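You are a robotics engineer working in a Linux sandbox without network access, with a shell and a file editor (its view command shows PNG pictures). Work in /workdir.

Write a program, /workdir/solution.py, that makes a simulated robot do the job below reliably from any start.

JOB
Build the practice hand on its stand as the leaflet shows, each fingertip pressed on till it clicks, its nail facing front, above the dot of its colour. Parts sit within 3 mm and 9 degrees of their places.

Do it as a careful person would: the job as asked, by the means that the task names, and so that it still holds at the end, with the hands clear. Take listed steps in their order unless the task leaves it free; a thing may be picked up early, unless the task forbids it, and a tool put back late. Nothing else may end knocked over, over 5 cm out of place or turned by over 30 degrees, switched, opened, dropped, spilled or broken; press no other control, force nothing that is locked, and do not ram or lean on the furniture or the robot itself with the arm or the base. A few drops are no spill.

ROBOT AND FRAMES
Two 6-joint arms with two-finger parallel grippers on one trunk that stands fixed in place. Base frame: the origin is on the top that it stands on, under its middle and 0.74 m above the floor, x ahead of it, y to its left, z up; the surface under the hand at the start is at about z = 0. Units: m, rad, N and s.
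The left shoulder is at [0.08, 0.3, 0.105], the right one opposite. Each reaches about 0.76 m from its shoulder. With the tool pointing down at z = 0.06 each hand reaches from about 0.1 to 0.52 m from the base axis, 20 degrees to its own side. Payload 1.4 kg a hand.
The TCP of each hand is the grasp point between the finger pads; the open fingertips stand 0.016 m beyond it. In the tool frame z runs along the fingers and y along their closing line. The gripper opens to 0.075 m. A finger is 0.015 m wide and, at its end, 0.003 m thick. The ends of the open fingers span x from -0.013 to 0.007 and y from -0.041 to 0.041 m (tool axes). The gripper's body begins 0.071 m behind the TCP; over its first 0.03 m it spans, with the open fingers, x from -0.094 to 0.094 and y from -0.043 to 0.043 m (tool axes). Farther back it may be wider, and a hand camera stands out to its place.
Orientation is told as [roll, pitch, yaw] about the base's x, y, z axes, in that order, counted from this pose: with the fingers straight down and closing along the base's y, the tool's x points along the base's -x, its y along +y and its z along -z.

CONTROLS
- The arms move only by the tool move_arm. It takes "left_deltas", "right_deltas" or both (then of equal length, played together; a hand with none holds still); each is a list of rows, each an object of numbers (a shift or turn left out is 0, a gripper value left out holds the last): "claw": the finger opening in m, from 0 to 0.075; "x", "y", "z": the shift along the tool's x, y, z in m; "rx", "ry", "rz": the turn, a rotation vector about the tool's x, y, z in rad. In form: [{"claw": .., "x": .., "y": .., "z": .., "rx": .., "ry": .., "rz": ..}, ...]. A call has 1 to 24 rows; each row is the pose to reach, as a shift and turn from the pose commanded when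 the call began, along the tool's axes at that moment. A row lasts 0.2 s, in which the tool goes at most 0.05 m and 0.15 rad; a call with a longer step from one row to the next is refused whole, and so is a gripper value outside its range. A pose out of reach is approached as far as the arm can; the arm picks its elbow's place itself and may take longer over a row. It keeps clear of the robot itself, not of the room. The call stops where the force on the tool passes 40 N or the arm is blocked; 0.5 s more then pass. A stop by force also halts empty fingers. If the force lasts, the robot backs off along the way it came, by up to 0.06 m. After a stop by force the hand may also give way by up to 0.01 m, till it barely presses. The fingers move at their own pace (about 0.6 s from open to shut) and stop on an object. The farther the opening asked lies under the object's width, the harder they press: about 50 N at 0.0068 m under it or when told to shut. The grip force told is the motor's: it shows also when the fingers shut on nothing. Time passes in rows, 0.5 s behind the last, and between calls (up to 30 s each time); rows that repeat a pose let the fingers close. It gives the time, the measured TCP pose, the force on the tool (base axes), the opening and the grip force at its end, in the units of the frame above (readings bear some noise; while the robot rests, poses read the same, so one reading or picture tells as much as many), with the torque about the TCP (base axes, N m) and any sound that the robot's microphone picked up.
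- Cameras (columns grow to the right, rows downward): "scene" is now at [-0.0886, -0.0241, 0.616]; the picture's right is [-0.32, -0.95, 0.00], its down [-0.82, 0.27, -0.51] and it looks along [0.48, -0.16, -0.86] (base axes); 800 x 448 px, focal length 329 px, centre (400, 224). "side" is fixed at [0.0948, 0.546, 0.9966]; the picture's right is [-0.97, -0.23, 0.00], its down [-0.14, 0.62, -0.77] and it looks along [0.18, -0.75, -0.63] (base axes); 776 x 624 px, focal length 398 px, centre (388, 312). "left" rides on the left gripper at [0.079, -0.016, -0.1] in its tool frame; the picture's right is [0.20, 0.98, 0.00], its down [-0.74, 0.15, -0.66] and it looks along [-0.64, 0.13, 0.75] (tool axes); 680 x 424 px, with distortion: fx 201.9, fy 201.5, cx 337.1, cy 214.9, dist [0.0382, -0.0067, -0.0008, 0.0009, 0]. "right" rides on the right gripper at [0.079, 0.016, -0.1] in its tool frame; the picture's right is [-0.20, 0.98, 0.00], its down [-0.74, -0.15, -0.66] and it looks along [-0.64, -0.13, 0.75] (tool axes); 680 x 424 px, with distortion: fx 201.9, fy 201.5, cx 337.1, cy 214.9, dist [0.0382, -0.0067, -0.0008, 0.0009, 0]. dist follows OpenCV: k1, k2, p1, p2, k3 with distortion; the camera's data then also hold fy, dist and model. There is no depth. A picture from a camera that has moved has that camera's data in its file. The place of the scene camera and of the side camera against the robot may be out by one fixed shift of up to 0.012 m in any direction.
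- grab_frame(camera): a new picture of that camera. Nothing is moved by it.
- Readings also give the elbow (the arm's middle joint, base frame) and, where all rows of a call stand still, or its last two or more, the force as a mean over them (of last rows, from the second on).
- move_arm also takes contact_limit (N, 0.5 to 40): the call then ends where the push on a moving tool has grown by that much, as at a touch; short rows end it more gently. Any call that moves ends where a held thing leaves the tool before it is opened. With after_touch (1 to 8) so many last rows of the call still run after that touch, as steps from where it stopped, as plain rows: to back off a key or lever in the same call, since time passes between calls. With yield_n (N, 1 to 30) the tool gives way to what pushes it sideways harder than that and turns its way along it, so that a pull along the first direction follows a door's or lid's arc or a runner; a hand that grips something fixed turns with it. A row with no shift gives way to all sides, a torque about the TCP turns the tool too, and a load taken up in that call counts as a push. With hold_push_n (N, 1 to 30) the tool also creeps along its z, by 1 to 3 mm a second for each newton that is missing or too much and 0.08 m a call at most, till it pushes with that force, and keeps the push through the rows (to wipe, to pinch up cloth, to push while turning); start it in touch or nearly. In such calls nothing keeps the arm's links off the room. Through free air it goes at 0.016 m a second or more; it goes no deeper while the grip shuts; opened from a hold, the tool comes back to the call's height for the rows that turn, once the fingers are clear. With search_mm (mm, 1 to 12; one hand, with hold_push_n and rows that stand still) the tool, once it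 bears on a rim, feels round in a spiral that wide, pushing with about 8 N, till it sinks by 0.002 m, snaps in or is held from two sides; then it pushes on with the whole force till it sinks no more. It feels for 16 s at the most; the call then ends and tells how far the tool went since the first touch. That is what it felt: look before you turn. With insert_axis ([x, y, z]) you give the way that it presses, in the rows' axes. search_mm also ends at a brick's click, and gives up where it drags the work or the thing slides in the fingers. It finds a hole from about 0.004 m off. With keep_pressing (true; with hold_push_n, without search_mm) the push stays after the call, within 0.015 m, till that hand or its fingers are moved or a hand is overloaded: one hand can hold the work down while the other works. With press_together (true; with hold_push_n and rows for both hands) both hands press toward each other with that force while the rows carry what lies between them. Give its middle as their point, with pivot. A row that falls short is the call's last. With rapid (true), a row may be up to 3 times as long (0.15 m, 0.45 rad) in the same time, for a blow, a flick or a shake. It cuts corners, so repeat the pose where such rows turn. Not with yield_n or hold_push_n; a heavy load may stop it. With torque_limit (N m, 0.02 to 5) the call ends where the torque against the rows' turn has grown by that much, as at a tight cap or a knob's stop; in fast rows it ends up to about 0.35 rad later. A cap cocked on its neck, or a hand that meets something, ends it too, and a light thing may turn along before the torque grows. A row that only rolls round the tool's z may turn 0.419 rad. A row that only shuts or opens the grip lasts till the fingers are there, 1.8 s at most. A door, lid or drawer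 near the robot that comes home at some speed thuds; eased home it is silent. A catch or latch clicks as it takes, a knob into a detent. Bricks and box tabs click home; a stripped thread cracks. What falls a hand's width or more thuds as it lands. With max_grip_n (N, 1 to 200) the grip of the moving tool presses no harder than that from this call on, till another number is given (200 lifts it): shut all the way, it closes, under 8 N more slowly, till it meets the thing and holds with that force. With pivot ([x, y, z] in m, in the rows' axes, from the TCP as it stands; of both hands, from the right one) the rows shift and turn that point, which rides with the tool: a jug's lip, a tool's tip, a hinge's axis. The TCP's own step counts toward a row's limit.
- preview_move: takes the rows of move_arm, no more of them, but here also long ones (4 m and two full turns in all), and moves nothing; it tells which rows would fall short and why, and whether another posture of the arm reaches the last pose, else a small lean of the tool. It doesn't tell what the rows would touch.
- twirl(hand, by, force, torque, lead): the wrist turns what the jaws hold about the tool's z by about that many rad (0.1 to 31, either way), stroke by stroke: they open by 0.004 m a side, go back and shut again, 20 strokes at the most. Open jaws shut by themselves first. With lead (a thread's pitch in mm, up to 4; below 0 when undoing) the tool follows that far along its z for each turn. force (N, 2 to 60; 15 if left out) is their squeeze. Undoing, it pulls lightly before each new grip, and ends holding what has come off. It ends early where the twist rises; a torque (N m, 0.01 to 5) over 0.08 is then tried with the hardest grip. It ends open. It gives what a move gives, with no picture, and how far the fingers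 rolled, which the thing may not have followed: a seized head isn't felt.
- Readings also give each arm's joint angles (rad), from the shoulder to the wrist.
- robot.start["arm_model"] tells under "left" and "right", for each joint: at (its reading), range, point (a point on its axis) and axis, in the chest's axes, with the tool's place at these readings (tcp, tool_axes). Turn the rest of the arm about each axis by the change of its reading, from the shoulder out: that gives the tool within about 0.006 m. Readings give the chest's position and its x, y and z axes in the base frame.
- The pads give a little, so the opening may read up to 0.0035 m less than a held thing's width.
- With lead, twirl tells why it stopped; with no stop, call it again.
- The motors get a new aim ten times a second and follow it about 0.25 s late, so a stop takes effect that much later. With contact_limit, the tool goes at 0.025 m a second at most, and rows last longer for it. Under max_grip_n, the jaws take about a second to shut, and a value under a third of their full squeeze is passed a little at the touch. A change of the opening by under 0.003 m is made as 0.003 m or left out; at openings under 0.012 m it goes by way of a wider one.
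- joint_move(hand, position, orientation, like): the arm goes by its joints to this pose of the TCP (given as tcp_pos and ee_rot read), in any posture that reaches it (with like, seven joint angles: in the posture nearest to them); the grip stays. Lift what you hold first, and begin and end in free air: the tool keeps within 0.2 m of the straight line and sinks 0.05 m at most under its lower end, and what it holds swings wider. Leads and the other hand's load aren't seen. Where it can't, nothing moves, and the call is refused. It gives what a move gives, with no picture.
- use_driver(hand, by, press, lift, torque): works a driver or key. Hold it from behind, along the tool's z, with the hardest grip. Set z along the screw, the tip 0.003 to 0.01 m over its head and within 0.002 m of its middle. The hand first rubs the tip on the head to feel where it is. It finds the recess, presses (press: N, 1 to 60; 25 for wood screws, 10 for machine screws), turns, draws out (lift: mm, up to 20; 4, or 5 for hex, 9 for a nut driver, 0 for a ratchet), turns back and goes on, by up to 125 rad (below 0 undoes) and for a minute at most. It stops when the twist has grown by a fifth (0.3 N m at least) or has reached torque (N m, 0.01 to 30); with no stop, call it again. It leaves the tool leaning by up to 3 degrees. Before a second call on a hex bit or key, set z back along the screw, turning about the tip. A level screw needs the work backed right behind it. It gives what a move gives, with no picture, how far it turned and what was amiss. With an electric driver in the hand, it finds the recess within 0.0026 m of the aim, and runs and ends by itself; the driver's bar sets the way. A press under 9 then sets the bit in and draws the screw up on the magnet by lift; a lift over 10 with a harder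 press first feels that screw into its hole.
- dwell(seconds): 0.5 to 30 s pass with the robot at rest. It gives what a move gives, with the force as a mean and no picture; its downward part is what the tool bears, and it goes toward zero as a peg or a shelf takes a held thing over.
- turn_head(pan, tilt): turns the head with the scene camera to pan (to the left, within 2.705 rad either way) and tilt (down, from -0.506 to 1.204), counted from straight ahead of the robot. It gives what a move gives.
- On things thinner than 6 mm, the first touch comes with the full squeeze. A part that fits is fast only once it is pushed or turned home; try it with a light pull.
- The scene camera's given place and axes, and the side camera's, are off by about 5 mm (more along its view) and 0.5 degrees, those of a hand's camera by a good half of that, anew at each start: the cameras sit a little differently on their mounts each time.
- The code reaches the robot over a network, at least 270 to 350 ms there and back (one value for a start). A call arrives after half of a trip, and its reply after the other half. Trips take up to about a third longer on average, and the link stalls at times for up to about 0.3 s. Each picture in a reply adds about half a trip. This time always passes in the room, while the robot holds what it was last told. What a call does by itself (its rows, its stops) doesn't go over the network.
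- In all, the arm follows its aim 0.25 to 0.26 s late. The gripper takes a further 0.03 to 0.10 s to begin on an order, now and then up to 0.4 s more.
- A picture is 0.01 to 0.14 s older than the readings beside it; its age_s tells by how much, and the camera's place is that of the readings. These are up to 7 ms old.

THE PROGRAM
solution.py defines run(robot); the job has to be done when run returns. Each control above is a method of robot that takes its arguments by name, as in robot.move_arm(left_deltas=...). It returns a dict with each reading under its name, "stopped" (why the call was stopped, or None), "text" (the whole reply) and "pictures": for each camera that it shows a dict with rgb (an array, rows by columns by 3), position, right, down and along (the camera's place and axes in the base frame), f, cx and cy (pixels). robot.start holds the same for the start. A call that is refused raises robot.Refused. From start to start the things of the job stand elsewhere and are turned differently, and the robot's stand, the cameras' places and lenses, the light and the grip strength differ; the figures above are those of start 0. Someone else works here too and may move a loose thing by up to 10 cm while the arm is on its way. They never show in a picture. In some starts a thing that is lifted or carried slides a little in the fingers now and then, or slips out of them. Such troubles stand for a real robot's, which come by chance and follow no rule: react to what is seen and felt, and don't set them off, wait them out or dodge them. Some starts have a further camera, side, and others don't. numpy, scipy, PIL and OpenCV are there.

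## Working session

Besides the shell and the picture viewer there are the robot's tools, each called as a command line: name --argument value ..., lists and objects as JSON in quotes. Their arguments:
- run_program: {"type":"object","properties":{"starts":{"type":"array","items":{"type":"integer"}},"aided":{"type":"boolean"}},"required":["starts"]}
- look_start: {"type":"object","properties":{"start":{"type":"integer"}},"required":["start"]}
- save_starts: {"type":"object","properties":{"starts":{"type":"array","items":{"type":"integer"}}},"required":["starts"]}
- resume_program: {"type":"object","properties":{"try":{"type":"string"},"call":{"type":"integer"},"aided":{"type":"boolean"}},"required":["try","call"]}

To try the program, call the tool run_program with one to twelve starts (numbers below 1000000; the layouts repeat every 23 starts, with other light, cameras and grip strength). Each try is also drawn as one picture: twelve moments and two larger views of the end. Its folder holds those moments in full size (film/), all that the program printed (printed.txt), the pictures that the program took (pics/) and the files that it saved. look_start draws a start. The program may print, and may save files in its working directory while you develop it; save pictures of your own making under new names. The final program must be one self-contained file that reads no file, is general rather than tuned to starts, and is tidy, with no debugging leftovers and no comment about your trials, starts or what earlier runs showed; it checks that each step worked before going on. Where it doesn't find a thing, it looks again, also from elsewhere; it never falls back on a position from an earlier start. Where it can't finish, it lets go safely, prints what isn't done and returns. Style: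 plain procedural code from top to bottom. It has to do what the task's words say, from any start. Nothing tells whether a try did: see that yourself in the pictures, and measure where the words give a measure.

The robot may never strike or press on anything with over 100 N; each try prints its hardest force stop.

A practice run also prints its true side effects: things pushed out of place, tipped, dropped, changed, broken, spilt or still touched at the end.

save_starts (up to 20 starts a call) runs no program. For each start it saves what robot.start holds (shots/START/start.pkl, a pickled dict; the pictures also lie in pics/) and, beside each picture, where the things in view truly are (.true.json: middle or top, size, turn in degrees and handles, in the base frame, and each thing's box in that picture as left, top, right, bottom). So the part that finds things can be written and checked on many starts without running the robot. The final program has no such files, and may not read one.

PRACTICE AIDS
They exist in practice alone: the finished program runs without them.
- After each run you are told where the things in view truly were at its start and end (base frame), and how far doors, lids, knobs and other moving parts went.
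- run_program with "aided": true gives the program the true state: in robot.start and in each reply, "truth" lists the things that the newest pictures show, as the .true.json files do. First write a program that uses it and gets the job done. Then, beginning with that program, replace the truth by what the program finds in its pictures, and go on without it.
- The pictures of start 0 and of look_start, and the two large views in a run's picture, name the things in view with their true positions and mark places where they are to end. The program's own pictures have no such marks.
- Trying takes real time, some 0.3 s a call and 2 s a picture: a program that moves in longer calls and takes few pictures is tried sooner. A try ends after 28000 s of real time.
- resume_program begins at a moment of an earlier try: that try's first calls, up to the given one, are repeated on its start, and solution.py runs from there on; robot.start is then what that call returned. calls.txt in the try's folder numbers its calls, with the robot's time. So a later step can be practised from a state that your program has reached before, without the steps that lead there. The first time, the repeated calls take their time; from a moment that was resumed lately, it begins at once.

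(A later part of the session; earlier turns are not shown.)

```bash
cd /workdir && sed -n 1070,1560p final.py
```

```text
def require(condition, trouble):
    if not condition:
        raise RuntimeError(trouble)


def attempt(step, *details):
    """Do a step, and tell whether it worked."""
    try:
        step(*details)
    except Exception as trouble:
        print(f'Trouble in {step.__name__}: {trouble}.')
        return False
    return True


def take_aim(job, hand):
    """Set the arm's aim to where the arm is, so that it is known again."""
    reading, arm = job['reading'], job['arms'][hand]
    arm.update(aim=arm['read'], effort=np.zeros(6))
    try:
        note(job, job['robot'].joint_move(hand=hand, position=list(reading[hand + '_tcp_pos']),
                                          orientation=list(reading[hand + '_ee_rot'])))
        arm['aim_known'] = True
    except job['robot'].Refused:
        arm['aim_known'] = False


def send(job, hand, aims, claw=None, **options):
    """Take the arm's aim through these joint angles, with rows added where a step is too long for one."""
    arm, steps = job['arms'][hand], []
    require(np.isfinite(aims).all(), 'a pose is out of reach')
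    if not arm['aim_known']:
        take_aim(job, hand)
    aims = [arm['aim'], *np.clip(aims, LOWEST + 0.004, HIGHEST - 0.004)]
    for a, b in zip(aims, aims[1:]):
        step = offset(forward(FOOT[hand], a), forward(FOOT[hand], b))
        count = int(max(norm(step[:3]) / 0.042, norm(step[3:]) / 0.13, abs(b - a).max() / 0.25)) + 1
        steps += list(np.linspace(a, b, count + 1)[1:])
    for k in range(0, len(steps), 24):
        now = forward(FOOT[hand], arm['aim'])
        rows = [dict(zip(ROW_KEYS, offset(now, T).tolist())) for T in forward(FOOT[hand], np.array(steps[k:k + 24]))]
        rows = rows if claw is None else [dict(row, claw=float(np.clip(claw, 0, 0.075))) for row in rows]
        note(job, job['robot'].move_arm(**{hand + '_deltas': rows}, **options))
        stopped = job['reading']['stopped'] or ('it fell short' if 'short by' in job['reading']['text'] else None)
        arm.update(aim=steps[k:k + 24][-1], aim_known=not stopped)
        if stopped:
            ways = np.array(steps[k:] + steps[-1:]) - arm['read']
            onward = ways[norm(ways[:-1] * JOINT_REACH).argmin() + 1]
            arm['refused'].append(arm['read'] + SHUNNED * onward / norm(onward * JOINT_REACH))
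        require(not stopped, f'the move was stopped ({stopped})')


def lag_of(arm, way, q):
    """The lead that joints need to go their way (1 or -1), or to rest midway (0); the shoulder's grows with its
    load."""
    return arm['lag'].mean(0) + way * np.diff(arm['lag'],
                                              axis=0)[0] / 2 * (1 + SHOULDER * (0.095 * abs(loads(q)) - 0.58))


def sticking(q):
    """How far each joint may stop from where it is sent."""
    return 0.0025 * np.maximum(1, 0.33 * loads(q)[1] * np.array([0, 1, 1, 0, 0, 0]))


def slop_at(q):
    """How far off in height the tool may stop."""
    return sticking(q)[1] * norm(forward(np.eye(4), q)[:2, 3])


def follow(job, hand, path, claw=None, in_free_air=True):
    """Take the links through these angles and leave them at rest."""
    arm, path = job['arms'][hand], np.array(path)
    require(np.isfinite(path).all(), 'a pose is out of reach')
    last, going, way, aims = joints_of(job, hand), np.zeros(6), arm['way'], []
    for q, read in zip(path, path - misreading(arm) - sag(path)):
        moving = (abs(q - last) > 0.0008) | (np.sign(q - last) == going)
        going, last = np.where(moving, np.sign(q - last), going), np.where(moving, q, last)
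        way = np.where(going == 0, way, going)
        wanted = read + BACKLASH * way
        aims.append(wanted + lag_of(arm, going, q))
    arm.update(way=way, effort=np.zeros(6))
    send(job, hand, aims + aims[-1:] * 2 + [wanted + lag_of(arm, 0, last)], claw)
    short = np.clip(wanted - arm['read'], -0.008, 0.008) * in_free_air
    arm['lag'] += 0.4 * short * np.array([going < 0, going > 0])
    arm['lag'] = np.clip(arm['lag'], PLAY * [[-2.0], [0.1]], PLAY * [[-0.1], [2.0]])


def straight(job, hand, T, step=0.006):
    """Joint angles that take the tool from where it is to T in a straight line."""
    now = where(job, hand)
    way, about = T[:3, 3] - now[:3, 3], offset(now, T)[3:]
    count = int(max(norm(way) / step, norm(about) / (6 * step))) + 1
    return backward(foot_of(job, hand), np.array([pose(now[:3, :3] @ turn(about * t), now[:3, 3] + way * t)
                                                  for t in np.arange(1, count + 1) / count]))


def trim(job, hand, riding, goal, allowed, times=4, drift=np.zeros(6)):
    """Bring a pose that rides on the tool to the goal by turning few joints, since each one stops a little off.
    Where it stands too high, it is counted on to drift by so much for each metre as it comes down."""
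    scale = (np.eye(6) + np.outer(drift, np.eye(6)[2])) / allowed[:, None]
    for _ in range(times):
        q, T = joints_of(job, hand), where(job, hand) @ riding
        error, slopes = scale @ offset(T, goal), scale @ joint_slopes(foot_of(job, hand), q, T)
        best, least, scatter = np.zeros(6), error @ error - 1, ((0.7 * sticking(q) * slopes) ** 2).sum(0)
        for joints in JOINT_SETS[1:]:
            change = np.zeros(6)
            change[joints] = np.linalg.lstsq(slopes[:, joints], error, rcond=None)[0]
            left = norm(error - slopes @ change) ** 2 + scatter[joints].sum() + (norm(change) / 0.05) ** 2
            if left < least:
                best, least = change, left
        if not best.any():
            return
        follow(job, hand, [q + best])


def bear(job, hand, riding, steps):
    """Push with a point that rides on the tool: each step is a pose for it and a force and torque in its axes."""
    arm, foot, aims = job['arms'][hand], foot_of(job, hand), []
    for T, wrench in steps:
        q, above = backward(foot, np.array([T, T @ shift(0, 0, 0.004)]) @ inverse(riding))
        require(np.isfinite([q, above]).all(), 'a pose is out of reach')
        arm.update(effort=joint_slopes(foot, q, T).T @ wrench, way=np.sign(q - above))
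        aims.append(q - misreading(arm) - sag(q, arm['effort']) + BACKLASH * arm['way']
                    + lag_of(arm, np.clip((q - above) / 0.003, -1, 1), q) + arm['effort'] / STIFFNESS)
    send(job, hand, aims)


def relax(job, hand):
    """Stop pushing, and leave the links where they are."""
    arm = job['arms'][hand]
    read = arm['read'] + arm['sag'] - sag(arm['read'])
    arm['effort'] = np.zeros(6)
    send(job, hand, [read + lag_of(arm, 0, read)] * 2)


# ---------------------------------------------------------------- finding ways

FREE = 0.022
JOINT_REACH = np.array([0.45, 0.45, 0.4, 0.27, 0.2, 0.14])
TUCKED = np.array([-0.6, 1.45, 1.45, 0, 0])


def between(a, b, step=0.012):
    return np.linspace(a, b, int(norm((b - a) * JOINT_REACH) / step) + 2)


def way_out(job, hand, q, gap):
    """The way (joint angles, from q on) that leads best from a tight spot into free air, in up to three legs."""
    foot, load, obstacles = foot_of(job, hand), load_of(job, hand), surroundings(job, hand)
    require(np.isfinite(q).all(), 'a pose is out of reach')
    chain, steps, (out, across, _) = q[None], np.arange(0, 0.125, 0.007), turn(EZ * q[0]).T
    for _ in range(3):
        T, best, most = forward(foot, chain[-1]), chain[-1:], -np.inf
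        back, side = -T[:3, 2], T[:3, 0]
        for pitch, way in product((0, 2.5, -2.5), (back, EZ + back, EZ, EZ - out, EZ + out,
                                                   EZ + back - side, EZ + back + side, side, -side)):
            leg = backward(foot, np.array([pose(turn(across * pitch * d) @ T[:3, :3], T[:3, 3] + d * unit(way))
                                           for d in steps]))
            room = room_for(job, hand, leg, gap, load, obstacles, FREE)
            worst, risk = np.minimum.accumulate(room), np.minimum(0.4 * np.cumsum(np.maximum(0.009 - room, 0)), 0.012)
            gain = np.where(worst >= min(0.5 * room[0], room[0] - 0.001),
                            room + 3 * (worst - room[0]) - risk - 0.04 * steps, -np.inf)
            if gain.max() > most + 0.002:
                best, most = leg[:gain.argmax() + 1], gain.max()
            if most > FREE - 0.006:
                return np.vstack([chain, best[1:]])
        chain = np.vstack([chain, best[1:]])
        if len(best) == 1:
            break
    return chain


def find_way(job, hand, start, goal, gap, wanted):
    """Corners (joint angles) of a way from start to goal that has the wanted room except near its ends; None if none is
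    found."""
    foot, random = foot_of(job, hand), job['random']
    load, obstacles = load_of(job, hand), surroundings(job, hand)
    misread = misreading(job['arms'][hand])
    ends = np.clip([start, goal], LOWEST + misread + 0.01, HIGHEST + misread - 0.01)
    slack = room_for(job, hand, ends, gap, load, obstacles)
    slack = np.minimum(0.7 * slack, slack - 0.001)

    def is_free(q):
        need = (slack + 160 * wanted ** 2 * norm((q[:, None] - ends) * JOINT_REACH)).min(1)
        return room_for(job, hand, q, gap, load, obstacles) >= np.minimum(need, wanted)

    def grow(tree, target):
        way = min(tree, key=lambda way: norm((way[-1] - target) * JOINT_REACH))
        line = between(way[-1], target)
        free = np.cumprod(is_free(line)).sum()
        tree.append(way + [target if free == len(line) else line[max(free - 3, 0)]])
        return free == len(line)

    trees = [[ends[0]]], [[ends[1]]]
    for k in range(300):
        end, tree = ends[k % 2], trees[k % 2]
        if grow(tree, trees[1 - k % 2][-1][-1]):
            corners, way = trees[0][-1] + trees[1][-1][::-1], [ends[0]]
            while corners:
                farthest = next(n for n in range(len(corners))[::-1]
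                                if n == 0 or is_free(between(way[-1], corners[n])).all())
                way, corners = way + [corners[farthest]], corners[farthest + 1:]
            return way
        raised = backward(foot, moved(forward(foot, end), 0.1 * EZ))
        around = raised if k % 6 < 2 and np.isfinite(raised).all() else np.r_[end[0], TUCKED] if k % 6 < 4 else end
        grow(tree, around + (k > 3) * random.uniform(0.1, 0.6) * random.normal([0, -0.4, -0.4, -0.4, 0, 0]))
    return None


def at_half_pace(path):
    """The joints keep better in step when they go slowly."""
    return (np.repeat(path, 2, 0) + np.vstack([path[:1], np.repeat(path, 2, 0)[:-1]])) / 2


def get_clear(job, hand):
    """Leave a tight spot."""
    chain = way_out(job, hand, joints_of(job, hand), job['arms'][hand]['gap'])
    if len(chain) > 1:
        follow(job, hand, at_half_pace(chain)[2:])


def is_parked(job, hand):
    return abs(joints_of(job, hand) - PARKED[hand]).max() < 0.15


def park(job, hand):
    if not is_parked(job, hand):
        go_to(job, hand, PARKED[hand])


def travel(job, hand, goal, claw=None):
    park(job, OTHER[hand])
    go_to(job, hand, goal, claw)


def go_to(job, hand, goal, claw=None):
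    """Take the arm to the goal (joint angles) through free air."""
    get_clear(job, hand)
    gap = max(job['arms'][hand]['gap'], claw or 0)
    corners = next(filter(None, (find_way(job, hand, joints_of(job, hand), goal, gap, wanted)
                                 for wanted in (0.027, 0.018, 0.012, 0.007))), None)
    require(corners is not None, 'there is no free way')
    follow(job, hand, [q for a, b in zip(corners, corners[1:]) for q in [*between(a, b, 0.045)[1:], b]], claw)


def come_near(job, hand, aim, gap, check=None, claw=None):
    """Travel to the free air nearest to a tool pose, have a look there, and go the rest of the way; aim gives the pose
    as it is now known."""
    for _ in range(3):
        T = aim()
        chain = way_out(job, hand, backward(foot_of(job, hand), T), gap)
        travel(job, hand, chain[-1], claw)
        if check:
            check()
        if norm(offset(T, aim()) * [1, 1, 1, 0.1, 0.1, 0.1]) < 0.015:
            break
    foot = foot_of(job, hand)
    rest = backward(foot, aim() @ inverse(T) @ forward(foot, chain[::-1]))
    within = ease_at(job, hand, rest) > 0
    require(within[-1], 'a pose is out of reach')
    follow(job, hand, at_half_pace(rest[within]))


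# ---------------------------------------------------------------- choosing grips

BACK_OFF = 0.022
SLACK, LEEWAY = 0.003, 0.0014
END_ON = -40  # at this tilt of the tool its camera looks along a held part, and cannot tell how that leans


def peg_length(name):
    return abs(peg_of(name)[2]) * MM


def half_width(name, z, around):
    """Half the width of a part at height z (mm), along a line turned from front-to-back."""
    rows = SHAPES[name]['lofts'][0 if z >= 0 else -1] / MM
    a, b, r = (np.interp(z, rows[:, 0], rows[:, k]) for k in (1, 2, 3))
    return (a - r) * abs(np.sin(around * DEG)) + (b - r) * abs(np.cos(around * DEG)) + r


def grip_spots(name):
    """Where a part can be held: height (mm), turn of the closing line from front-to-back (degrees), depth in the jaws
    (mm), cost."""
    if name == 'wrist':
        return [(z, around, depth, 0.5 * (around > 0) + 0.5 * (around % 90 > 0))
                for z in (32, 22) for around in (0, 60, 75, 90, 105, 120) for depth in (1, 8)]
    if name == 'palm':
        by_faces = [(z, 0, depth, cost) for z, cost in ((73, 0.3), (68, 0), (52, 0.1), (36, 0.4)) for depth in (1, 8)]
        by_tenon = [(-12.5, around, depth, 0) for around in (0, 90) for depth in (4, 8)]
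        return by_faces + by_tenon + [(0, around, depth, 6) for around in (80, 85, 90, 95, 100) for depth in (9, 13)]
    if name in FINGERS:
        length = FINGERS[name][0]
        spots = [(length - 7, 9, 0.3), (length - 13, 6, 0.1), (0.6 * length, 2, 0), (0.6 * length, 11, 0.4)]
    else:
        spots = [(11, 7, 0), (13, 10, 0.2), (11, 12.5, 0.6)]
    return [(z, around, depth, cost) for z, depth, cost in spots for around in range(-75, 91, 15)]


def skew_of(tools):
    """How far the jaws close askew on a part's oval, which may turn it: from 0 to 1."""
    return 2 * abs(tools[..., 0, 1] * tools[..., 1, 1])


def grips_on(name):
    """Tool poses in a part's axes that hold it, with the width between the jaws, a cost, and whether it bears a push
    from below."""
    tilts = np.r_[-130:-60:10, -60:61:5, 70:131:10]
    leans = np.array([spin(EY, -tilt * DEG) @ pose(POINTING_DOWN) for tilt in tilts])
    tools, widths, costs, firm, part = [], [], [], [], [obstacle(SHAPES[name], np.eye(4))]
    for z, around, depth, cost in grip_spots(name):
        width = round(4 * half_width(name, z, around)) / 2 * MM
        # The palm widens above its heel, which only the jaws' front edges can take.
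        ahead = 0.5 + 0.2 * depth if z else -5.5
        for half_turn in (0, 180):
            each = shift(0, 0, z * MM) @ spin(EZ, (around + half_turn) * DEG) @ leans @ shift(ahead * MM, 0,
                                                                                              -depth * MM)
            opened, shut = (clearance(part, balls_at(each, gripper_balls('left', width + more)), 0.01)
                            for more in (0.008, -0.004))
            fits = (opened > 0.0015) & (shut < 0)
            tools.append(each[fits])
            widths.append(np.full(fits.sum(), width))
            firm.append(np.full(fits.sum(), z != 0))
            costs.append(cost + 0.6 * skew_of(each[fits]) + ((tilts[fits] - 10) / 60) ** 2
                         + 2.5 * np.exp(-((tilts[fits] - END_ON) / 20) ** 2))
    return dict(tool=np.concatenate(tools), width=np.concatenate(widths),
                cost=np.concatenate(costs), firm=np.concatenate(firm))


def grip_costs(job, hand, name, grips, place, obstacles=None):
    """What it costs to take or leave a part at a place with each grip; without obstacles, a quick guess."""
    tools, foot = where(job, place['on']) @ place['seat'] @ grips['tool'], foot_of(job, hand)
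    rows = np.flatnonzero((tools[:, 2] @ CORNER_BALLS[0].T - CORNER_BALLS[1]).min(1) > 0)
    held, opening = grips['tool'][rows], LEEWAY if place['final'] else SLACK
    stages = [(tools[rows], opening), (tools[rows] @ shift(0, 0, -BACK_OFF), opening),
              (shift(0, 0, peg_length(name) + 0.012) @ tools[rows], -0.001)]
    angles = np.array([backward(foot, T) for T, _ in stages])
    frames = link_frames(foot, angles[0])
    pressed = place.get('pressed', False)
    effort = torques(frames, frames[-1][:, :3, 3], -25 * EZ * pressed)
    ease = ease_at(job, hand, np.vstack([angles, [angles[0] + effort / STIFFNESS]])).min(0)
    room = np.where(ease > 0.05, 0.012, -1.0)
    if obstacles is not None:
        for q, opening in zip([*angles, angles[:2].mean(0)], [opening, opening, -0.001, opening]):
            for width in np.unique(grips['width']):
                some = np.flatnonzero((room > 0.0006) & (grips['width'][rows] == width))
                room[some] = np.minimum(room[some],
                                        room_for(job, hand, q[some], width + 2 * opening, NO_LOAD, obstacles, 0.012))
    costs = np.full(len(tools), np.inf, np.float32)
    cost = 0.002 / np.maximum(room, 0.0006) + 0.04 / np.maximum(ease, 0.05) + 0.6 * (obstacles is None)
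    stretch = np.maximum(1.05 - angles[..., 2].min(0), 0)
    cost += (0.3 * norm(effort[:, 3:]) + 15 * stretch ** 2
             + pressed * (5 * skew_of(held) + 8 * ramp(held[:, 2, 2], -0.5, 0)))
    cost += 9 * ~grips['firm'][rows] * (place['seat'][2, 2] > 0.9)
    if place['socket']:
        mouth = (inverse(MOUNT[hand]) @ np.linalg.inv(held) @ [0, 0, -peg_length(name) - 0.025, 1]).T
        cost += 25 * stretch ** 2 + 2.5 * np.maximum(1.2 - angles[0, :, 2], 0) + 15 * ramp(-mouth[1] / mouth[2],
                                                                                           0.85, 1.1)
        cost += 7 * (name == 'wrist') * abs(held[:, 0, 1]) + np.where(grips['firm'][rows], 0, np.inf)
    if place['on'] in FINGERS:  # jaws that close on the nail's edge turn the tip
        cost += 12 * (abs(held[:, 0, 1]) > 0.4) * (skew_of(held) > 0.4)
    costs[rows] = np.where(room > 0.0006, cost, np.inf)
    return costs


CORNER_BALLS = np.array([(5, 0, 16, 1000), (-94, 0, -49, 1000), (88, 0, -113, 1000), (-44, 50, -79, 1000),
                         (-44, -50, -79, 1000)]) * MM, np.array([0, 0, 24, 12, 12]) * MM


# ---------------------------------------------------------------- planning the way of a part

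ROBOT_POSTS = [post(*T[:2, 3], 0, 0.1, 0.1) for T in (np.eye(4), *FOOT.values())]


def ground_at(job, place):
    """The height of what a loose part would rest on there."""
    tops = [PLATES[name] * MM for name in known(job) if name in ('stand', *HOLDERS)
            and distance(SHAPES[name]['lofts'][:1],
                         carry(inverse(where(job, name)), place[None]) * [1, 1, 0] - 0.005 * EZ) < 0]
    if job['placed'] == {'wrist'} and 'wrist' in known(job):
        top = (where(job, 'wrist') @ SEATS['palm'][1])[:3, 3]
        tops += [top[2]] * int(norm(place - top) < 0.075 and place[2] > top[2] - 0.015)
    return max(tops, default=0.0)


def height_of(job, name, T):
    """How far a part at pose T is above what it would rest on."""
    points = carry(T, SHAPES[name]['hull'])
    lowest = points[points[:, 2].argmin()]
    return lowest[2] - ground_at(job, lowest)


def is_upright(name, T):
    return T[2, 2] > np.cos((3 if name == 'wrist' else 14) * DEG)


def free_spots(job, name, base, span):
    """Random spots, on the holders or between what stands on the table, that are level within one radius and free
    within another."""
    random, plates = job['random'], [where(job, plate) for plate in ('stand', *HOLDERS)]
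    spots = [carry(T, random.uniform(-1, 1, (15, 3)) * [0.1 - base, 0.12 - base, 0]) for T in plates[1:]]
    spots += [random.dirichlet([0.4] * 6, 40) @ [T[:3, 3] for T in (*plates, where(job, 'leaflet'), *FOOT.values())]]
    stores = np.array([(where(job, on) @ T)[:3, 3] for on, T in STORES.values()])
    things = surroundings(job, 'left', [name, *HOLDERS]) + ROBOT_POSTS
    for spot in np.vstack(spots):
        grounds = {ground_at(job, spot + base * turn(EZ * angle)[0]) for angle in np.arange(8) * np.pi / 4}
        spot = np.r_[spot[:2], max(grounds)]
        room = min(norm(stores - spot).min() - base - 0.008, clearance(things, np.r_[spot, span][None, None])[0])
        if len(grounds) == 1 and room > 0.005 and sample(job['clutter'], spot[None, :2] / CELL + 50)[0] < 0.002:
            yield spot


def resting_places(job, name, rested):
    """Some places where a part can be left to be taken anew: in its socket on the holder, standing, or lying on the
    side that it lay on. The palm can also lie across the top of the wrist, which is high enough for a jaw to get under
    it."""
    places = [dict(on=STORES[name][0], seat=STORES[name][1] @ spin(EZ, half), socket=True, cost=3)
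              for half in (0, np.pi) if name not in TIPS]
    for yaw, face in product((np.arange(12) + job['random'].random()) * 30 * DEG, (-1, 1) * (name == 'palm')):
        seat = SEATS[name][1] @ spin(EZ, yaw) @ spin(EX, face * 92 * DEG) @ shift(-4 * MM, face * 15.7 * MM, -38 * MM)
        places.append(dict(on='wrist', seat=seat, socket=False, cost=3))
    attitudes = [(np.eye(3), 2 if name in TIPS else 2.5 if name == 'wrist' else 6)]
    attitudes += [(turn(EX * np.copysign(91 * DEG, rested[2, 1])), 2.5)] * int(rested[2, 2] < 0.8)
    for R, cost in attitudes:
        outline = SHAPES[name]['hull'] @ R.T
        low = outline[outline[:, 2] < outline[:, 2].min() + 0.015]
        middle = np.r_[low[:, :2].min(0) / 2 + low[:, :2].max(0) / 2, low[:, 2].min()]
        for spot in free_spots(job, name, *(norm((points - middle)[:, :2]).max() + 0.008 for points in (low, outline))):
            seats = [shift(*spot) @ spin(EZ, yaw) @ pose(R, -middle)
                     for yaw in (np.arange(6) + job['random'].random()) * 60 * DEG]
            places += [dict(on=None, seat=seat, socket=False, cost=cost + 0.5 * (spot[2] == 0)) for seat in seats]
    return [dict(place, final=False) for place in places]


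def cheapest_chain(costs, grip_cost, place_cost, goals):
    """The cheapest way from the first place to a goal in at most three moves, as (cost, [(from, grip, to), ...])."""
    best, chains = np.float32([0] + [np.inf] * (len(costs) - 1)), [[]] * len(costs)
    for _ in range(3):
        taking = best[:, None] + costs
        source = taking.argmin(0)
        leaving = taking.min(0) + grip_cost + costs + place_cost[:, None]
        grip = leaving.argmin(1)
        better = leaving.min(1) < best
        chains = [chains[source[grip[k]]] + [(source[grip[k]], grip[k], k)]
                  if better[k] else chains[k] for k in range(len(costs))]
        best = np.minimum(best, leaving.min(1))
    goal = min(goals, key=lambda k: best[k])
    return best[goal], chains[goal]


def plan_moves(job, name):
    """The moves (hand, grip, place) that bring a part to its seat; empty if there are none. A tip may be left on its
    stud, to be pressed on with another grip."""
    grips, (on, seat) = grips_on(name), SEATS[name]
    count = len(grips['cost'])
    for T in [T for part, T in job['tried'] if part == name]:
        grips['cost'] += 1.0 * (np.einsum('nij,ij->n', grips['tool'][:, :3, :3], T[:3, :3]) > 1 + 2 * np.cos(12 * DEG))
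    places = [dict(on=None, seat=where(job, name), socket=False, final=False, cost=0)]
    places += [dict(on=on, seat=T, socket=True, final=True, pressed=name in TIPS, cost=0) for T in alike(name, seat)]
    goals, obstacles = range(1, len(places)), [surroundings(job, hand, [name]) for hand in HANDS]
    if name in TIPS and name not in job['placed']:
        places.append(dict(places[1], pressed=False, cost=2.5))
    costs, checked = np.zeros((0, 2 * count), np.float32), set()
    for limit in [np.inf] if name in job['placed'] else [5.5, 10, 11, 13, 17, np.inf, np.inf, np.inf]:
        costs = np.vstack([costs] + [np.concatenate([grip_costs(job, hand, name, grips, place) for hand in HANDS])
                                     for place in places[len(costs):]])
        while True:
            cost, chain = cheapest_chain(costs, np.float32(np.tile(grips['cost'], 2)),
                                         np.float32([place['cost'] for place in places]), goals)
            doubtful = {(k, grip // count) for a, grip, b in chain for k in (a, b)} - checked
            if not doubtful:
                break
            for k, side in doubtful:
                costs[k, side * count:][:count] = grip_costs(job, HANDS[side], name, grips, places[k], obstacles[side])
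            checked |= doubtful
        if cost < limit:
            return [(HANDS[grip // count], {key: value[grip % count] for key, value in grips.items()}, places[b])
                    for _, grip, b in chain]
        places += resting_places(job, name, places[0]['seat'])
    return []


# ---------------------------------------------------------------- finding things

SURVEYS = {hand: [np.array([swivel * SIDE[hand], -0.1, 1.3, 1.5, 0.55 * side * SIDE[hand], -1.95 * side * SIDE[hand]])
                  for swivel, side in ((1.3, 1), (0.6, 1), (-0.1, 1), (-0.75, 1), (-0.5, -1), (0.4, -1))]
           for hand in HANDS}
```

```bash
cd /workdir && sed -n 1560,1990p final.py
```

```text
def rise(job, hand):
    """Lift the tool straight up, to above everything on the table."""
    now, q = where(job, hand), joints_of(job, hand)
    across = turn(EZ * q[0])[:, 1]
    height = np.linspace(0, max(0.34 - now[2, 3], 0), 12)[1:]
    follow(job, hand,
           backward(foot_of(job, hand),
                    np.array([pose(turn(-across * 3.6 * h) @ now[:3, :3], now[:3, 3] + h * EZ) for h in height])))


def swing_to(job, hand, goal):
    """Go from one high posture to another, with the jaws kept up on the way."""
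    path = between(joints_of(job, hand), goal, 0.04)[1:]
    path[:-1, 3] = np.minimum(path[:-1, 3], 1.1 + 0.25 * abs(path[:-1, 5]))
    follow(job, hand, path)


def viewpoint(job, hand, target, distance, side):
    """Joint angles that show the target to the hand's camera from about that side (a unit vector); None if there are
    none."""
    random, count = job['random'], 1200
    back = unit(side + random.normal(0, 0.15, (count, 3)))
    ray = unit(np.c_[random.uniform(-0.5, 0.5, count), random.uniform(-0.55, 0, count), np.ones(count)])

    def axes(z, other):
        x = unit(np.cross(other, z))
        return np.stack([x, np.cross(z, x), z], -1)

    cameras = np.tile(np.eye(4), (count, 1, 1))
    cameras[:, :3, :3] = axes(-back, random.normal(size=(count, 3))) @ axes(ray, EY).transpose(0, 2, 1)
    cameras[:, :3, 3] = target + distance * back
    q = backward(foot_of(job, hand), cameras @ inverse(mount_of(job, hand)))
    room = room_for(job, hand, q, job['arms'][hand]['gap'], load_of(job, hand), surroundings(job, hand))
    cost = (2 * norm(back - side) + norm((q - joints_of(job, hand)) * JOINT_REACH)
            + 0.5 * norm(ray - unit(EZ - 0.25 * EY)))
    return q[np.where(room > FREE, cost, np.inf).argmin()] if (room > FREE).any() else None


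# ---------------------------------------------------------------- maps of the table

def level_grid(middle, half, step, z):
    t = np.arange(-half, half + step / 2, step)
    return np.stack(np.broadcast_arrays(middle[0] + t, middle[1] + t[:, None], z), -1)


def add_known(job, view):
    """Note in a view how far the known things are at each pixel, and which colour they have there."""
    h, w = view['valid'].shape
    uv = np.stack(np.meshgrid(np.arange(0.5, w, 2), np.arange(0.5, h, 2)), -1)
    depth, colour, _ = cast_all(scene_in_camera(job, view['hand']), rays_at(view, uv.reshape(-1, 2)))
    depth, colour = (cv2.resize(x.reshape(uv.shape[:2]).astype(np.float32), (w, h), interpolation=cv2.INTER_NEAREST)
                     for x in (depth.clip(0, 9), colour))
    view.update(colour=colour, free=np.where(grown(colour == DARK, 6) | (view['valid'] < 3), np.float32(0), depth))


def grown(mask, by):
    return cv2.dilate(mask.astype(np.uint8), cv2.getStructuringElement(cv2.MORPH_ELLIPSE, (2 * by + 1,) * 2)) > 0


def seen_at(view, points, image):
    """The values of an image where points of the base frame show in a view; nan where they are hidden."""
    local = carry(inverse(view['camera']), points)
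    uv = pixels(view, local).clip(-9, 9999)
    return np.where((sample(view['free'], uv) > local[..., 2] - 0.004) & (local[..., 2] > 0.02),
                    sample(image, uv), np.float32('nan'))


def patch_mean(layer, step, x, y, a, b):
    """For each cell of a map, the mean over a patch of half sides a, b that lies at x, y from it."""
    x, y, a, b = (round(value / step) for value in (x, y, a, b))
    return cv2.warpAffine(cv2.blur(layer, (2 * a + 1, 2 * b + 1)), np.float32([[1, 0, -x], [0, 1, -y]]), layer.shape)


def best_places(grid, layers, pattern, angles, count):
    """Slide and turn a pattern over maps on a grid; gives its best places as (score, pose)."""
    n, step, scores = len(grid), grid[0, 1, 0] - grid[0, 0, 0], []
    for angle in angles:
        M = cv2.getRotationMatrix2D(((n - 1) / 2,) * 2, angle, 1)
        score = pattern([cv2.warpAffine(layer, M, (n, n)) for layer in layers], step)
        scores.append(cv2.warpAffine(score, M, (n, n), flags=cv2.WARP_INVERSE_MAP | cv2.INTER_LINEAR))
    best, places = np.max(scores, 0), []
    for _ in range(count):
        at = np.unravel_index(best.argmax(), best.shape)
        places.append((best[at], pose(turn(EZ * DEG * angles[np.argmax([score[at] for score in scores])]), grid[at])))
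        best[norm(grid - grid[at]) < 0.12] = -np.inf
    return places


# ---------------------------------------------------------------- finding the leaflet, the stand and the holders

def dots_pattern(layers, step):
    return np.mean([patch_mean(layer, step, x * MM, -36 * MM, 0.004, 0.004)
                    for layer, (x, _, _) in zip(layers, SOCKETS.values())], 0)


def holder_pattern(layers, step):
    """Four straight edges that are darker on their inner side, and nothing but grey and skin between them."""
    light, shown, foreign = layers
    score = -1.5 * patch_mean(foreign, step, 0, 0, 0.09, 0.11)
    for axis, out, along in ((1, 0.105, 0.11), (0, 0.125, 0.09)):
        rise, askew = (np.roll(light, -1, k) - np.roll(light, 1, k) for k in (axis, 1 - axis))
        sure = np.roll(shown, -1, axis) * np.roll(shown, 1, axis) > 0.99
        for side in (-1, 1):
            edge = np.where(sure, ramp(side * rise - 2 * abs(askew), 0.02, 0.1), np.float32(0.2))
            edge = cv2.dilate(edge, np.ones((1, 5) if axis else (5, 1), np.uint8))
            score += patch_mean(edge, step, *((side * out, 0, 0, along) if axis else (0, side * out, along, 0))) / 4
    return score


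def sight_plates(job, view):
    """Places at which a view seems to show a holder or a row of dots, with the names that they could have."""
    add_known(job, view)
    grid = level_grid(view['camera'][:3, 3], 0.56, 0.004, PLATES['stand'] * MM)
    dots = [np.nan_to_num(seen_at(view, grid, view['like'][colour]), nan=0.1) for colour, _ in TIPS.values()]
    stands = best_places(grid, dots, dots_pattern, range(0, 360, 6), 2)
    grid = grid * [1, 1, 0.4]
    light = view['like'][WHITE] / 4
    foreign = np.max([ramp(light, -0.2, -0.1), ramp(light, -1.0, -1.2), ramp(view['depth'], 0.15, 0.25)],
                     0) * ~grown(view['like'][SKIN] > 0.3, 1)
    layers = [np.nan_to_num(seen_at(view, grid, image)) for image in (light, np.ones_like(light), foreign)]
    holders = best_places(grid, layers, holder_pattern, range(0, 180, 4), 3)
    sightings = [(score, T, HOLDERS) for score, T in holders]
    for score, T in stands:
        drawn_palm = seen_at(view, carry(T, on_leaflet(np.linspace((-25, 43), (45, 43), 15) * MM)), view['like'][SKIN])
        sightings.append((score, T, ('stand', 'leaflet') if np.nan_to_num(drawn_palm).mean() > 0.3 else ('stand',)))
    return [dict(score=score, pose=T, names=names, local=carry(inverse(view['camera']), T[:3, 3]))
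            for score, T, names in sightings if score > 0.4]


def agreed(sightings, name, taken):
    """The sightings of a plate that agree best on one place which is not taken yet."""
    sightings = [each for each in sightings if name in each['names']
                 and all(norm(each['pose'][:2, 3] - T[:2, 3]) > 0.11 for T in taken)]
    fold, groups = 2 if name in HOLDERS else 1, []
    for lead in sightings:
        offsets = [offset(lead['pose'], each['pose']) for each in sightings]
        groups.append([lead] + [each for each, d in zip(sightings, offsets) if each is not lead
                                and norm(d[:2]) < 0.085 and np.cos(fold * d[5]) > np.cos(fold * 0.3)])
    return max(groups, key=lambda group: sum(each['score'] - 0.4 for each in group) + group[0]['score'], default=[])


def fit_all(job, shots, names=None):
    for view in revisit(job, shots):
        fit_view(job, view, names)


def square_leaflet(job, shots):
    """The leaflet is found by a drawing in one corner, which leaves its turn in doubt: try it turned both ways."""
    for step in np.array([4, 2]) * DEG:
        guesses = [('leaflet', None, where(job, 'leaflet') @ spin(EZ, k * step)) for k in range(-2, 3)]
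        shares, poses = try_guesses(job, shots, guesses, doubt(6, 2, 0.05, 0.1))
        put(job, 'leaflet', None, poses[shares.argmax()], doubt(3, 1, 0.05, 0.1))


def find_plates(job, shots, names):
    """Find these plates in the pictures, and set the arms' cameras right by them."""
    sightings = [dict(each, shot=k) for k, view in enumerate(revisit(job, shots)) for each in sight_plates(job, view)]
    found = []
    for name in names:
        group = agreed(sightings, name, [where(job, other) for other in known(job) if other in PLATES])
        if len(group) > (name != 'leaflet'):
            put(job, name, None, pose(group[0]['pose'][:3, :3], [*group[0]['pose'][:2, 3], PLATES[name] * MM]),
                doubt(40, 6, 0.05, 0.1))
            found += [dict(each, name=name) for each in group]
    for k, view in enumerate(revisit(job, shots)):
        for each in [each for each in found if each['shot'] == k]:
            T = inverse(camera_of(job, view['hand'])) @ where(job, each['name'])
            noise = 0.007 ** 2 * np.eye(3) + 0.01 * np.outer(each['local'], each['local'])
            correct(job, T[:3, :3] @ slopes_in_camera(job, view['hand'], each['name'])[:3],
                    each['local'] - T[:3, 3], noise)
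    fit_all(job, shots)
    if 'leaflet' in names and 'leaflet' in known(job):
        square_leaflet(job, shots)


def square_holders(job, shots):
    """A holder's outline may have caught on its shadow: try it shifted to all sides."""
    stand, steps = where(job, 'stand'), (-0.01, 0, 0.01)
    for name in HOLDERS:
        guesses = [(name, 'stand', inverse(stand) @ where(job, name) @ shift(x, y, 0)) for x in steps for y in steps]
        shares, poses = try_guesses(job, shots, guesses, doubt(4, 2, 0.05, 0.1), GREY)
        put(job, name, None, stand @ poses[shares.argmax()], doubt(3, 1, 0.05, 0.1))


def tell_holders(job, shots):
    """The holders look alike, also when turned round: their sockets and the parts in them tell which is which."""
    places = [where(job, name) @ shift(0, 0, -PLATES[name] * MM) for name in HOLDERS]
    tries = [(name, T @ spin(EZ, half) @ shift(0, 0, PLATES[name] * MM))
             for name in HOLDERS for T in places for half in (0, np.pi)]
    counts = [0] * len(tries)
    for view in revisit(job, shots):
        gripper = scene_in_camera(job, view['hand'])[-3:]
        for k, (name, T) in enumerate(tries):
            T = inverse(view['camera']) @ T
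            bare, parts = ([(SHAPES[name], T)] + gripper,
                           [(SHAPES[part], T @ S) for part, (on, S) in STORES.items() if on == name])
            counts[k] = counts[k] + np.array([backing(view, bare, 0)]
                                             + [backing(view, parts + bare, n) for n in range(len(parts))])
    merit = np.reshape([np.maximum(share_of(each) - 0.2, 0).sum() for each in counts], (2, 2, 2))
    swapped = int(merit[0, 1].max() + merit[1, 0].max() > merit[0, 0].max() + merit[1, 1].max())
    for k, name in enumerate(HOLDERS):
        put(job, name, None, tries[4 * k + 2 * (k ^ swapped) + merit[k, k ^ swapped].argmax()][1],
            doubt(4, 1, 0.05, 0.1))


def expected_place(job, name):
    """Where a part should be: what it rides on, its pose there and the spread of that."""
    if name not in job['placed']:
        return *STORES[name], IN_SOCKET
    on, seat = SEATS[name]
    return (on, seat, IN_SOCKET) if name in job['done'] else (on, seat @ shift(0, 0, 0.004), doubt(0.5, 2, height=2))


def filling(view, placed, k):
    """At how many points only placed shape k would show its colours in a view, and at how many they do show."""
    shape, T = placed[k]
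    points = carry(T, np.vstack([shape['centre'] + (shape['coloured'] - shape['centre']) * t for t in (0.3, 0.6, 0.9)]))
    uv = pixels(view, points)
    uv = uv[(points[:, 2] > 0.02) & in_picture(view, uv, 4)]
    _, colour, owner = cast_all(placed, rays_at(view, uv))
    telling = (owner == k) & (colour != STEEL) & (colour != cast_all(placed[:k] + placed[k + 1:], rays_at(view, uv))[1])
    shown = sum((sample(view['like'][c], uv[telling & (colour == c)]) > 0.3).sum() for c in np.unique(colour[telling]))
    return np.array([telling.sum(), shown]) * 100 / len(points)


def check_things(job, shots, names):
    """Forget those of these things that the pictures do not bear out."""
    fit_all(job, shots)
    order, counts = known(job), 0
    for view in revisit(job, shots):
        placed = scene_in_camera(job, view['hand'])
        counts = counts + np.array([(filling if name in job['placed'] else backing)(view, placed, order.index(name))
                                    for name in names])
    for name, (count, shown) in zip(names, counts):
        gone = shown + 4 < 0.3 * count if name in job['placed'] else shown < 0.25 * (count + 10)
        if gone or job['things'][name]['on'] not in (None, *known(job)):
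            forget(job, name)


# ---------------------------------------------------------------- finding parts that lie about

def unexplained(job, view):
    """How much each pixel looks like a part that is not known yet; nan where a known thing could look the same."""
    add_known(job, view)
    nails = np.max([view['like'][colour] for colour, _ in TIPS.values()], 0) * ~grown(view['colour'] == PURPLE, 3)
    masked = grown(np.isin(view['colour'], (WHITE, *HUES)), 3) | (view['free'] == 0)
    return np.where(masked, np.float32('nan'), np.maximum(view['like'][SKIN], nails))


def find_spots(job, shots):
    """Lumps within reach at which the pictures agree on a part's colours, the surest first."""
    grid = np.array([level_grid((0.3, 0), 0.9, 0.005, z)[:, 90:280] for z in (0.012, 0.028, 0.045, 0.065, 0.085)])
    votes = np.zeros((2,) + grid.shape[:-1], np.float32)
    for view in revisit(job, shots):
        image = unexplained(job, view)
        seen = seen_at(view, grid,
                       np.where(np.isnan(image), image, cv2.dilate(np.nan_to_num(image), np.ones((3, 3), np.uint8))))
        weight = ramp(norm(grid - view['camera'][:3, 3]), 0.9, 0.5) * ~np.isnan(seen)
        votes += [weight * np.nan_to_num(seen), weight]
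    reached = np.min([norm(grid - FOOT[hand][:3, 3]) for hand in HANDS], 0) < 0.72
    share, spots = reached * votes[0] / (votes[1] + 1), []
    while share.max() > 0.45:
        at = np.unravel_index(share.argmax(), share.shape)
        labels = ndimage.label(share > 0.8 * share[at], np.ones((3, 3, 3)))[0]
        lump = grid[labels == labels[at]]
        middle = lump.mean(0)
        spots.append(dict(middle=middle, radius=np.clip(norm(lump - middle).max(), 0.02, 0.08), share=share[at]))
        share[norm((grid - middle)[..., :2]) < spots[-1]['radius'] + 0.02] = 0
    return spots


def tangent_planes(view, image, spot):
    """Planes through the camera (outward normal, offset, weight) that touch the blob which a view shows at a spot."""
    local = carry(inverse(view['camera']), spot['middle'])
    uv, reach = pixels(view, local), spot['radius'] / max(local[2], 0.05) * view['f'][0]
    labels, count = ndimage.label(grown(np.nan_to_num(image) > 0.4, 1))
    v, u = np.nonzero(np.nan_to_num(image) > 0.4)
    votes = np.bincount(labels[v, u], norm(np.c_[u, v] - uv) < 0.8 * reach, count + 1)
    blob = np.c_[u, v][votes[labels[v, u]] > max(0.2 * votes.max(), 6)]
    if not len(blob):
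        return np.zeros((0, 5))
    angles = np.arange(0, 360, 22.5) * DEG
    ways = np.c_[np.cos(angles), np.sin(angles)]
    touch = blob[(blob @ ways.T).argmax(0)]
    rays = rays_at(view, touch + 0.5 * ways)
    normals = unit(np.c_[ways, -(ways * rays[:, :2]).sum(1)]) @ view['camera'][:3, :3].T
    free = ~grown(np.isnan(image), 2)[touch[:, 1], touch[:, 0]]
    return np.c_[normals, normals @ view['camera'][:3, 3], np.full(len(ways), 1 / (0.0008 + 0.005 * norm(local)))][free]


def touching_poses(name, planes, ground, turns):
    """For each turn of a part, the place at which it best touches the planes and the ground, and the misfit."""
    coloured, whole = (SHAPES[name][key].astype(np.float32) for key in ('coloured', 'hull'))
    normals, weights = np.vstack([planes[:, :3], -EZ]), np.r_[planes[:, 4], 1 / 0.001]
    reach = [(normal @ turns).astype(np.float32) @ points.T
             for normal, points in zip(normals, [coloured] * len(planes) + [whole])]
    left, weight = np.r_[planes[:, 3], -ground] - np.array([each.max(1) for each in reach]).T, np.ones((len(turns), 1))
    for _ in range(3):
        weighted = (weight * weights ** 2)[..., None] * normals
        places = np.linalg.solve(weighted.transpose(0, 2, 1) @ normals + np.eye(3),
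                                 weighted.transpose(0, 2, 1) @ left[..., None])[..., 0]
        errors = (left - places @ normals.T) * weights
        weight = 1 / (1 + errors ** 2 / 4)
    return places, np.log1p(errors ** 2 / 4).mean(1)


def guesses_for(job, name, planes, ground):
    """The different poses in which a part fits best between the planes, as (misfit, name, pose)."""
    random = job['random']
    turns = Rotation.from_quat(random.normal(size=(5000, 4))).as_matrix()
    for spread in (0.12, 0.04):
        best = turns[touching_poses(name, planes, ground, turns)[1].argsort()[:300]]
        turns = np.vstack([best, np.repeat(best, 9, 0)
                           @ Rotation.from_rotvec(random.normal(0, spread, (2700, 3))).as_matrix()])
    places, misfits = touching_poses(name, planes, ground, turns)
    guesses = []
    while len(guesses) < 12 and np.isfinite(misfits.min()):
        k = misfits.argmin()
        guesses.append((misfits[k], name, pose(turns[k], places[k])))
        for T in alike(name, guesses[-1][2]):
            misfits[np.einsum('nij,ij->n', turns, T[:3, :3]) > 1 + 2 * np.cos(28 * DEG)] = np.inf
    return guesses


def close_shots(job, target, sides, least=0.12):
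    """Pictures of a target from these sides, by the hand that gets nearest."""
    def nearest(hand, side):
        tried = ((distance, viewpoint(job, hand, target, distance, side))
                 for distance in least + np.array([0, 0.03, 0.06, 0.1, 0.15, 0.21, 0.28]))
        return next((each for each in tried if each[1] is not None), (1, None))

    ways = {hand: [nearest(hand, side) for side in sides(unit((FOOT[hand][:3, 3] - target) * [1, 1, 0]))]
            for hand in HANDS}
    hand, shots = min(HANDS, key=lambda hand: sum(distance for distance, _ in ways[hand])), []
    for _, q in ways[hand]:
        if q is not None and attempt(travel, job, hand, q):
            shots.append(take_shot(job, hand))
    return shots


def settle(job, name):
    """A loose part rests on the ground, and is plumb if it stands."""
    rows = slice(2, 5 if is_upright(name, where(job, name)) else 3)
    loosen(job, name, doubt(0, 0, tilt=6) * (rows.stop == 5))
    for _ in range(2):
        T = where(job, name)
        error = np.r_[0, 0, -height_of(job, name, T), np.cross(T[:3, 2], EZ)]
        correct(job, slopes_of(job, name, shift(*T[:3, 3]))[rows], error[rows], np.diag(doubt(0.5, 0.6)[rows] ** 2))


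def identify(job, spot, shots):
    """Find out which of the missing parts lies at a spot, and how."""
    planes = [np.zeros((0, 5))]
    for view in revisit(job, shots):
        fit_view(job, view, tries=3)
        planes.append(tangent_planes(view, unexplained(job, view), spot))
    planes = np.vstack(planes)
    if len(planes) < 20:
        return None
    guesses = [each for name in missing(job) for each in guesses_for(job, name, planes, ground_at(job, spot['middle']))]
    guesses.sort(key=lambda each: each[0])
    guesses = [(name, None, T) for misfit, name, T in guesses[:24] if misfit < 1.5 * guesses[0][0] + 0.1]
    shares, poses = try_guesses(job, shots, guesses, doubt(2.5, 9))
    if shares.max() < 0.42:
        return None
    name = guesses[shares.argmax()][0]
    put(job, name, None, poses[shares.argmax()], doubt(2, 3))
    if is_upright(name, where(job, name)):
        settle(job, name)
    return name


def missing(job):
    return [name for name in SEATS if name not in known(job)]


def find_loose(job, shots):
    """Have a close look at each lump of the parts' colours, till no part is missing."""
    seen, guard = [], [post(*where(job, 'stand')[:2, 3], 0, 0.25, 0.07)] * bool(job['tried'])
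    while missing(job) and len(seen) < 10:
        spots = find_spots(job, shots)
        job['room'] = guard + [post(*spot['middle'][:2], 0, 0.04 + spot['radius'], spot['radius'])
                               for spot in spots if spot['share'] > 0.6]
        fresh = [spot for spot in spots if all(norm(spot['middle'] - place) > 0.015 for place in seen)]
        if not fresh:
            break
        seen.append(fresh[0]['middle'])
        close = close_shots(job, seen[-1],
                            lambda home: [EZ] + [unit(EZ + turn(EZ * angle) @ home) for angle in (1.2, 0, -1.2)])
        name = identify(job, fresh[0], close)
        if name in FINGERS:
            T = where(job, name)
            ends = [unit(end * T[:3, 2] + 0.45 * EZ) for end in (1, -1) if end * T[2, 2] > -0.5]
            find_roll(job, close + close_shots(job, T[:3, 3], lambda _: ends), name)
    job['room'] = job['room'][len(guard):]


def beyond(job, names, points):
    """How far points lie outside the area that these things and the arms' feet span on the table."""
    corners = [carry(where(job, name), SHAPES[name]['hull'])
               for name in names] + [foot[:3, 3] for foot in FOOT.values()]
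    sides = ConvexHull(np.vstack(corners)[:, :2]).equations
    return (points[..., :2] @ sides[:, :2].T + sides[:, 2]).max(-1)


def map_clutter(job, shots):
    """Map how high the things reach that are no part of the job; pale ones do not show, and may stand anywhere outside
    the work area."""
    levels = np.array([0.025, 0.05, 0.08, 0.11, 0.14, 0.18])
    grid = np.array([level_grid((0, 0), 50 * CELL, CELL, z) for z in levels])
    votes = np.zeros((2,) + grid.shape[:-1])
    for view in revisit(job, shots):
        add_known(job, view)
        foreign = ((view['like'][WHITE] < -4.5) | (view['depth'] > 0.4)) & (view['like'][SKIN] < 0.2)
        seen = seen_at(view, grid, (foreign & (view['colour'] < 0)).astype(np.float32))
        votes += [seen > 0.5, seen <= 0.5]
    robot = [norm((grid - foot[:3, 3])[..., :2]) for foot in (np.eye(4), *FOOT.values())]
    filled = np.cumprod((votes[0] > 1) & (votes[1] < 0.3 * votes[0]) & (np.min(robot, 0) > 0.13), 0)
    outside = beyond(job, set(known(job)) - {'leaflet'}, grid[0])
    job['clutter'] = np.maximum((filled * levels[:, None, None]).max(0),
                                0.1 * ramp(outside, 0.11, 0.2)).astype(np.float32)
    for drop in (0.01, 0.04, 0.08):
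        job['clutter'] = np.maximum(job['clutter'], cv2.dilate(job['clutter'], np.ones((3, 3), np.uint8)) - drop)


# ---------------------------------------------------------------- taking a part

def in_jaws(job, hand, name, spread):
    """Let a held part have moved in the jaws, by millimetres and milliradians in the tool's axes."""
    stir(job, name, where(job, hand), np.array(spread) * MM)
```

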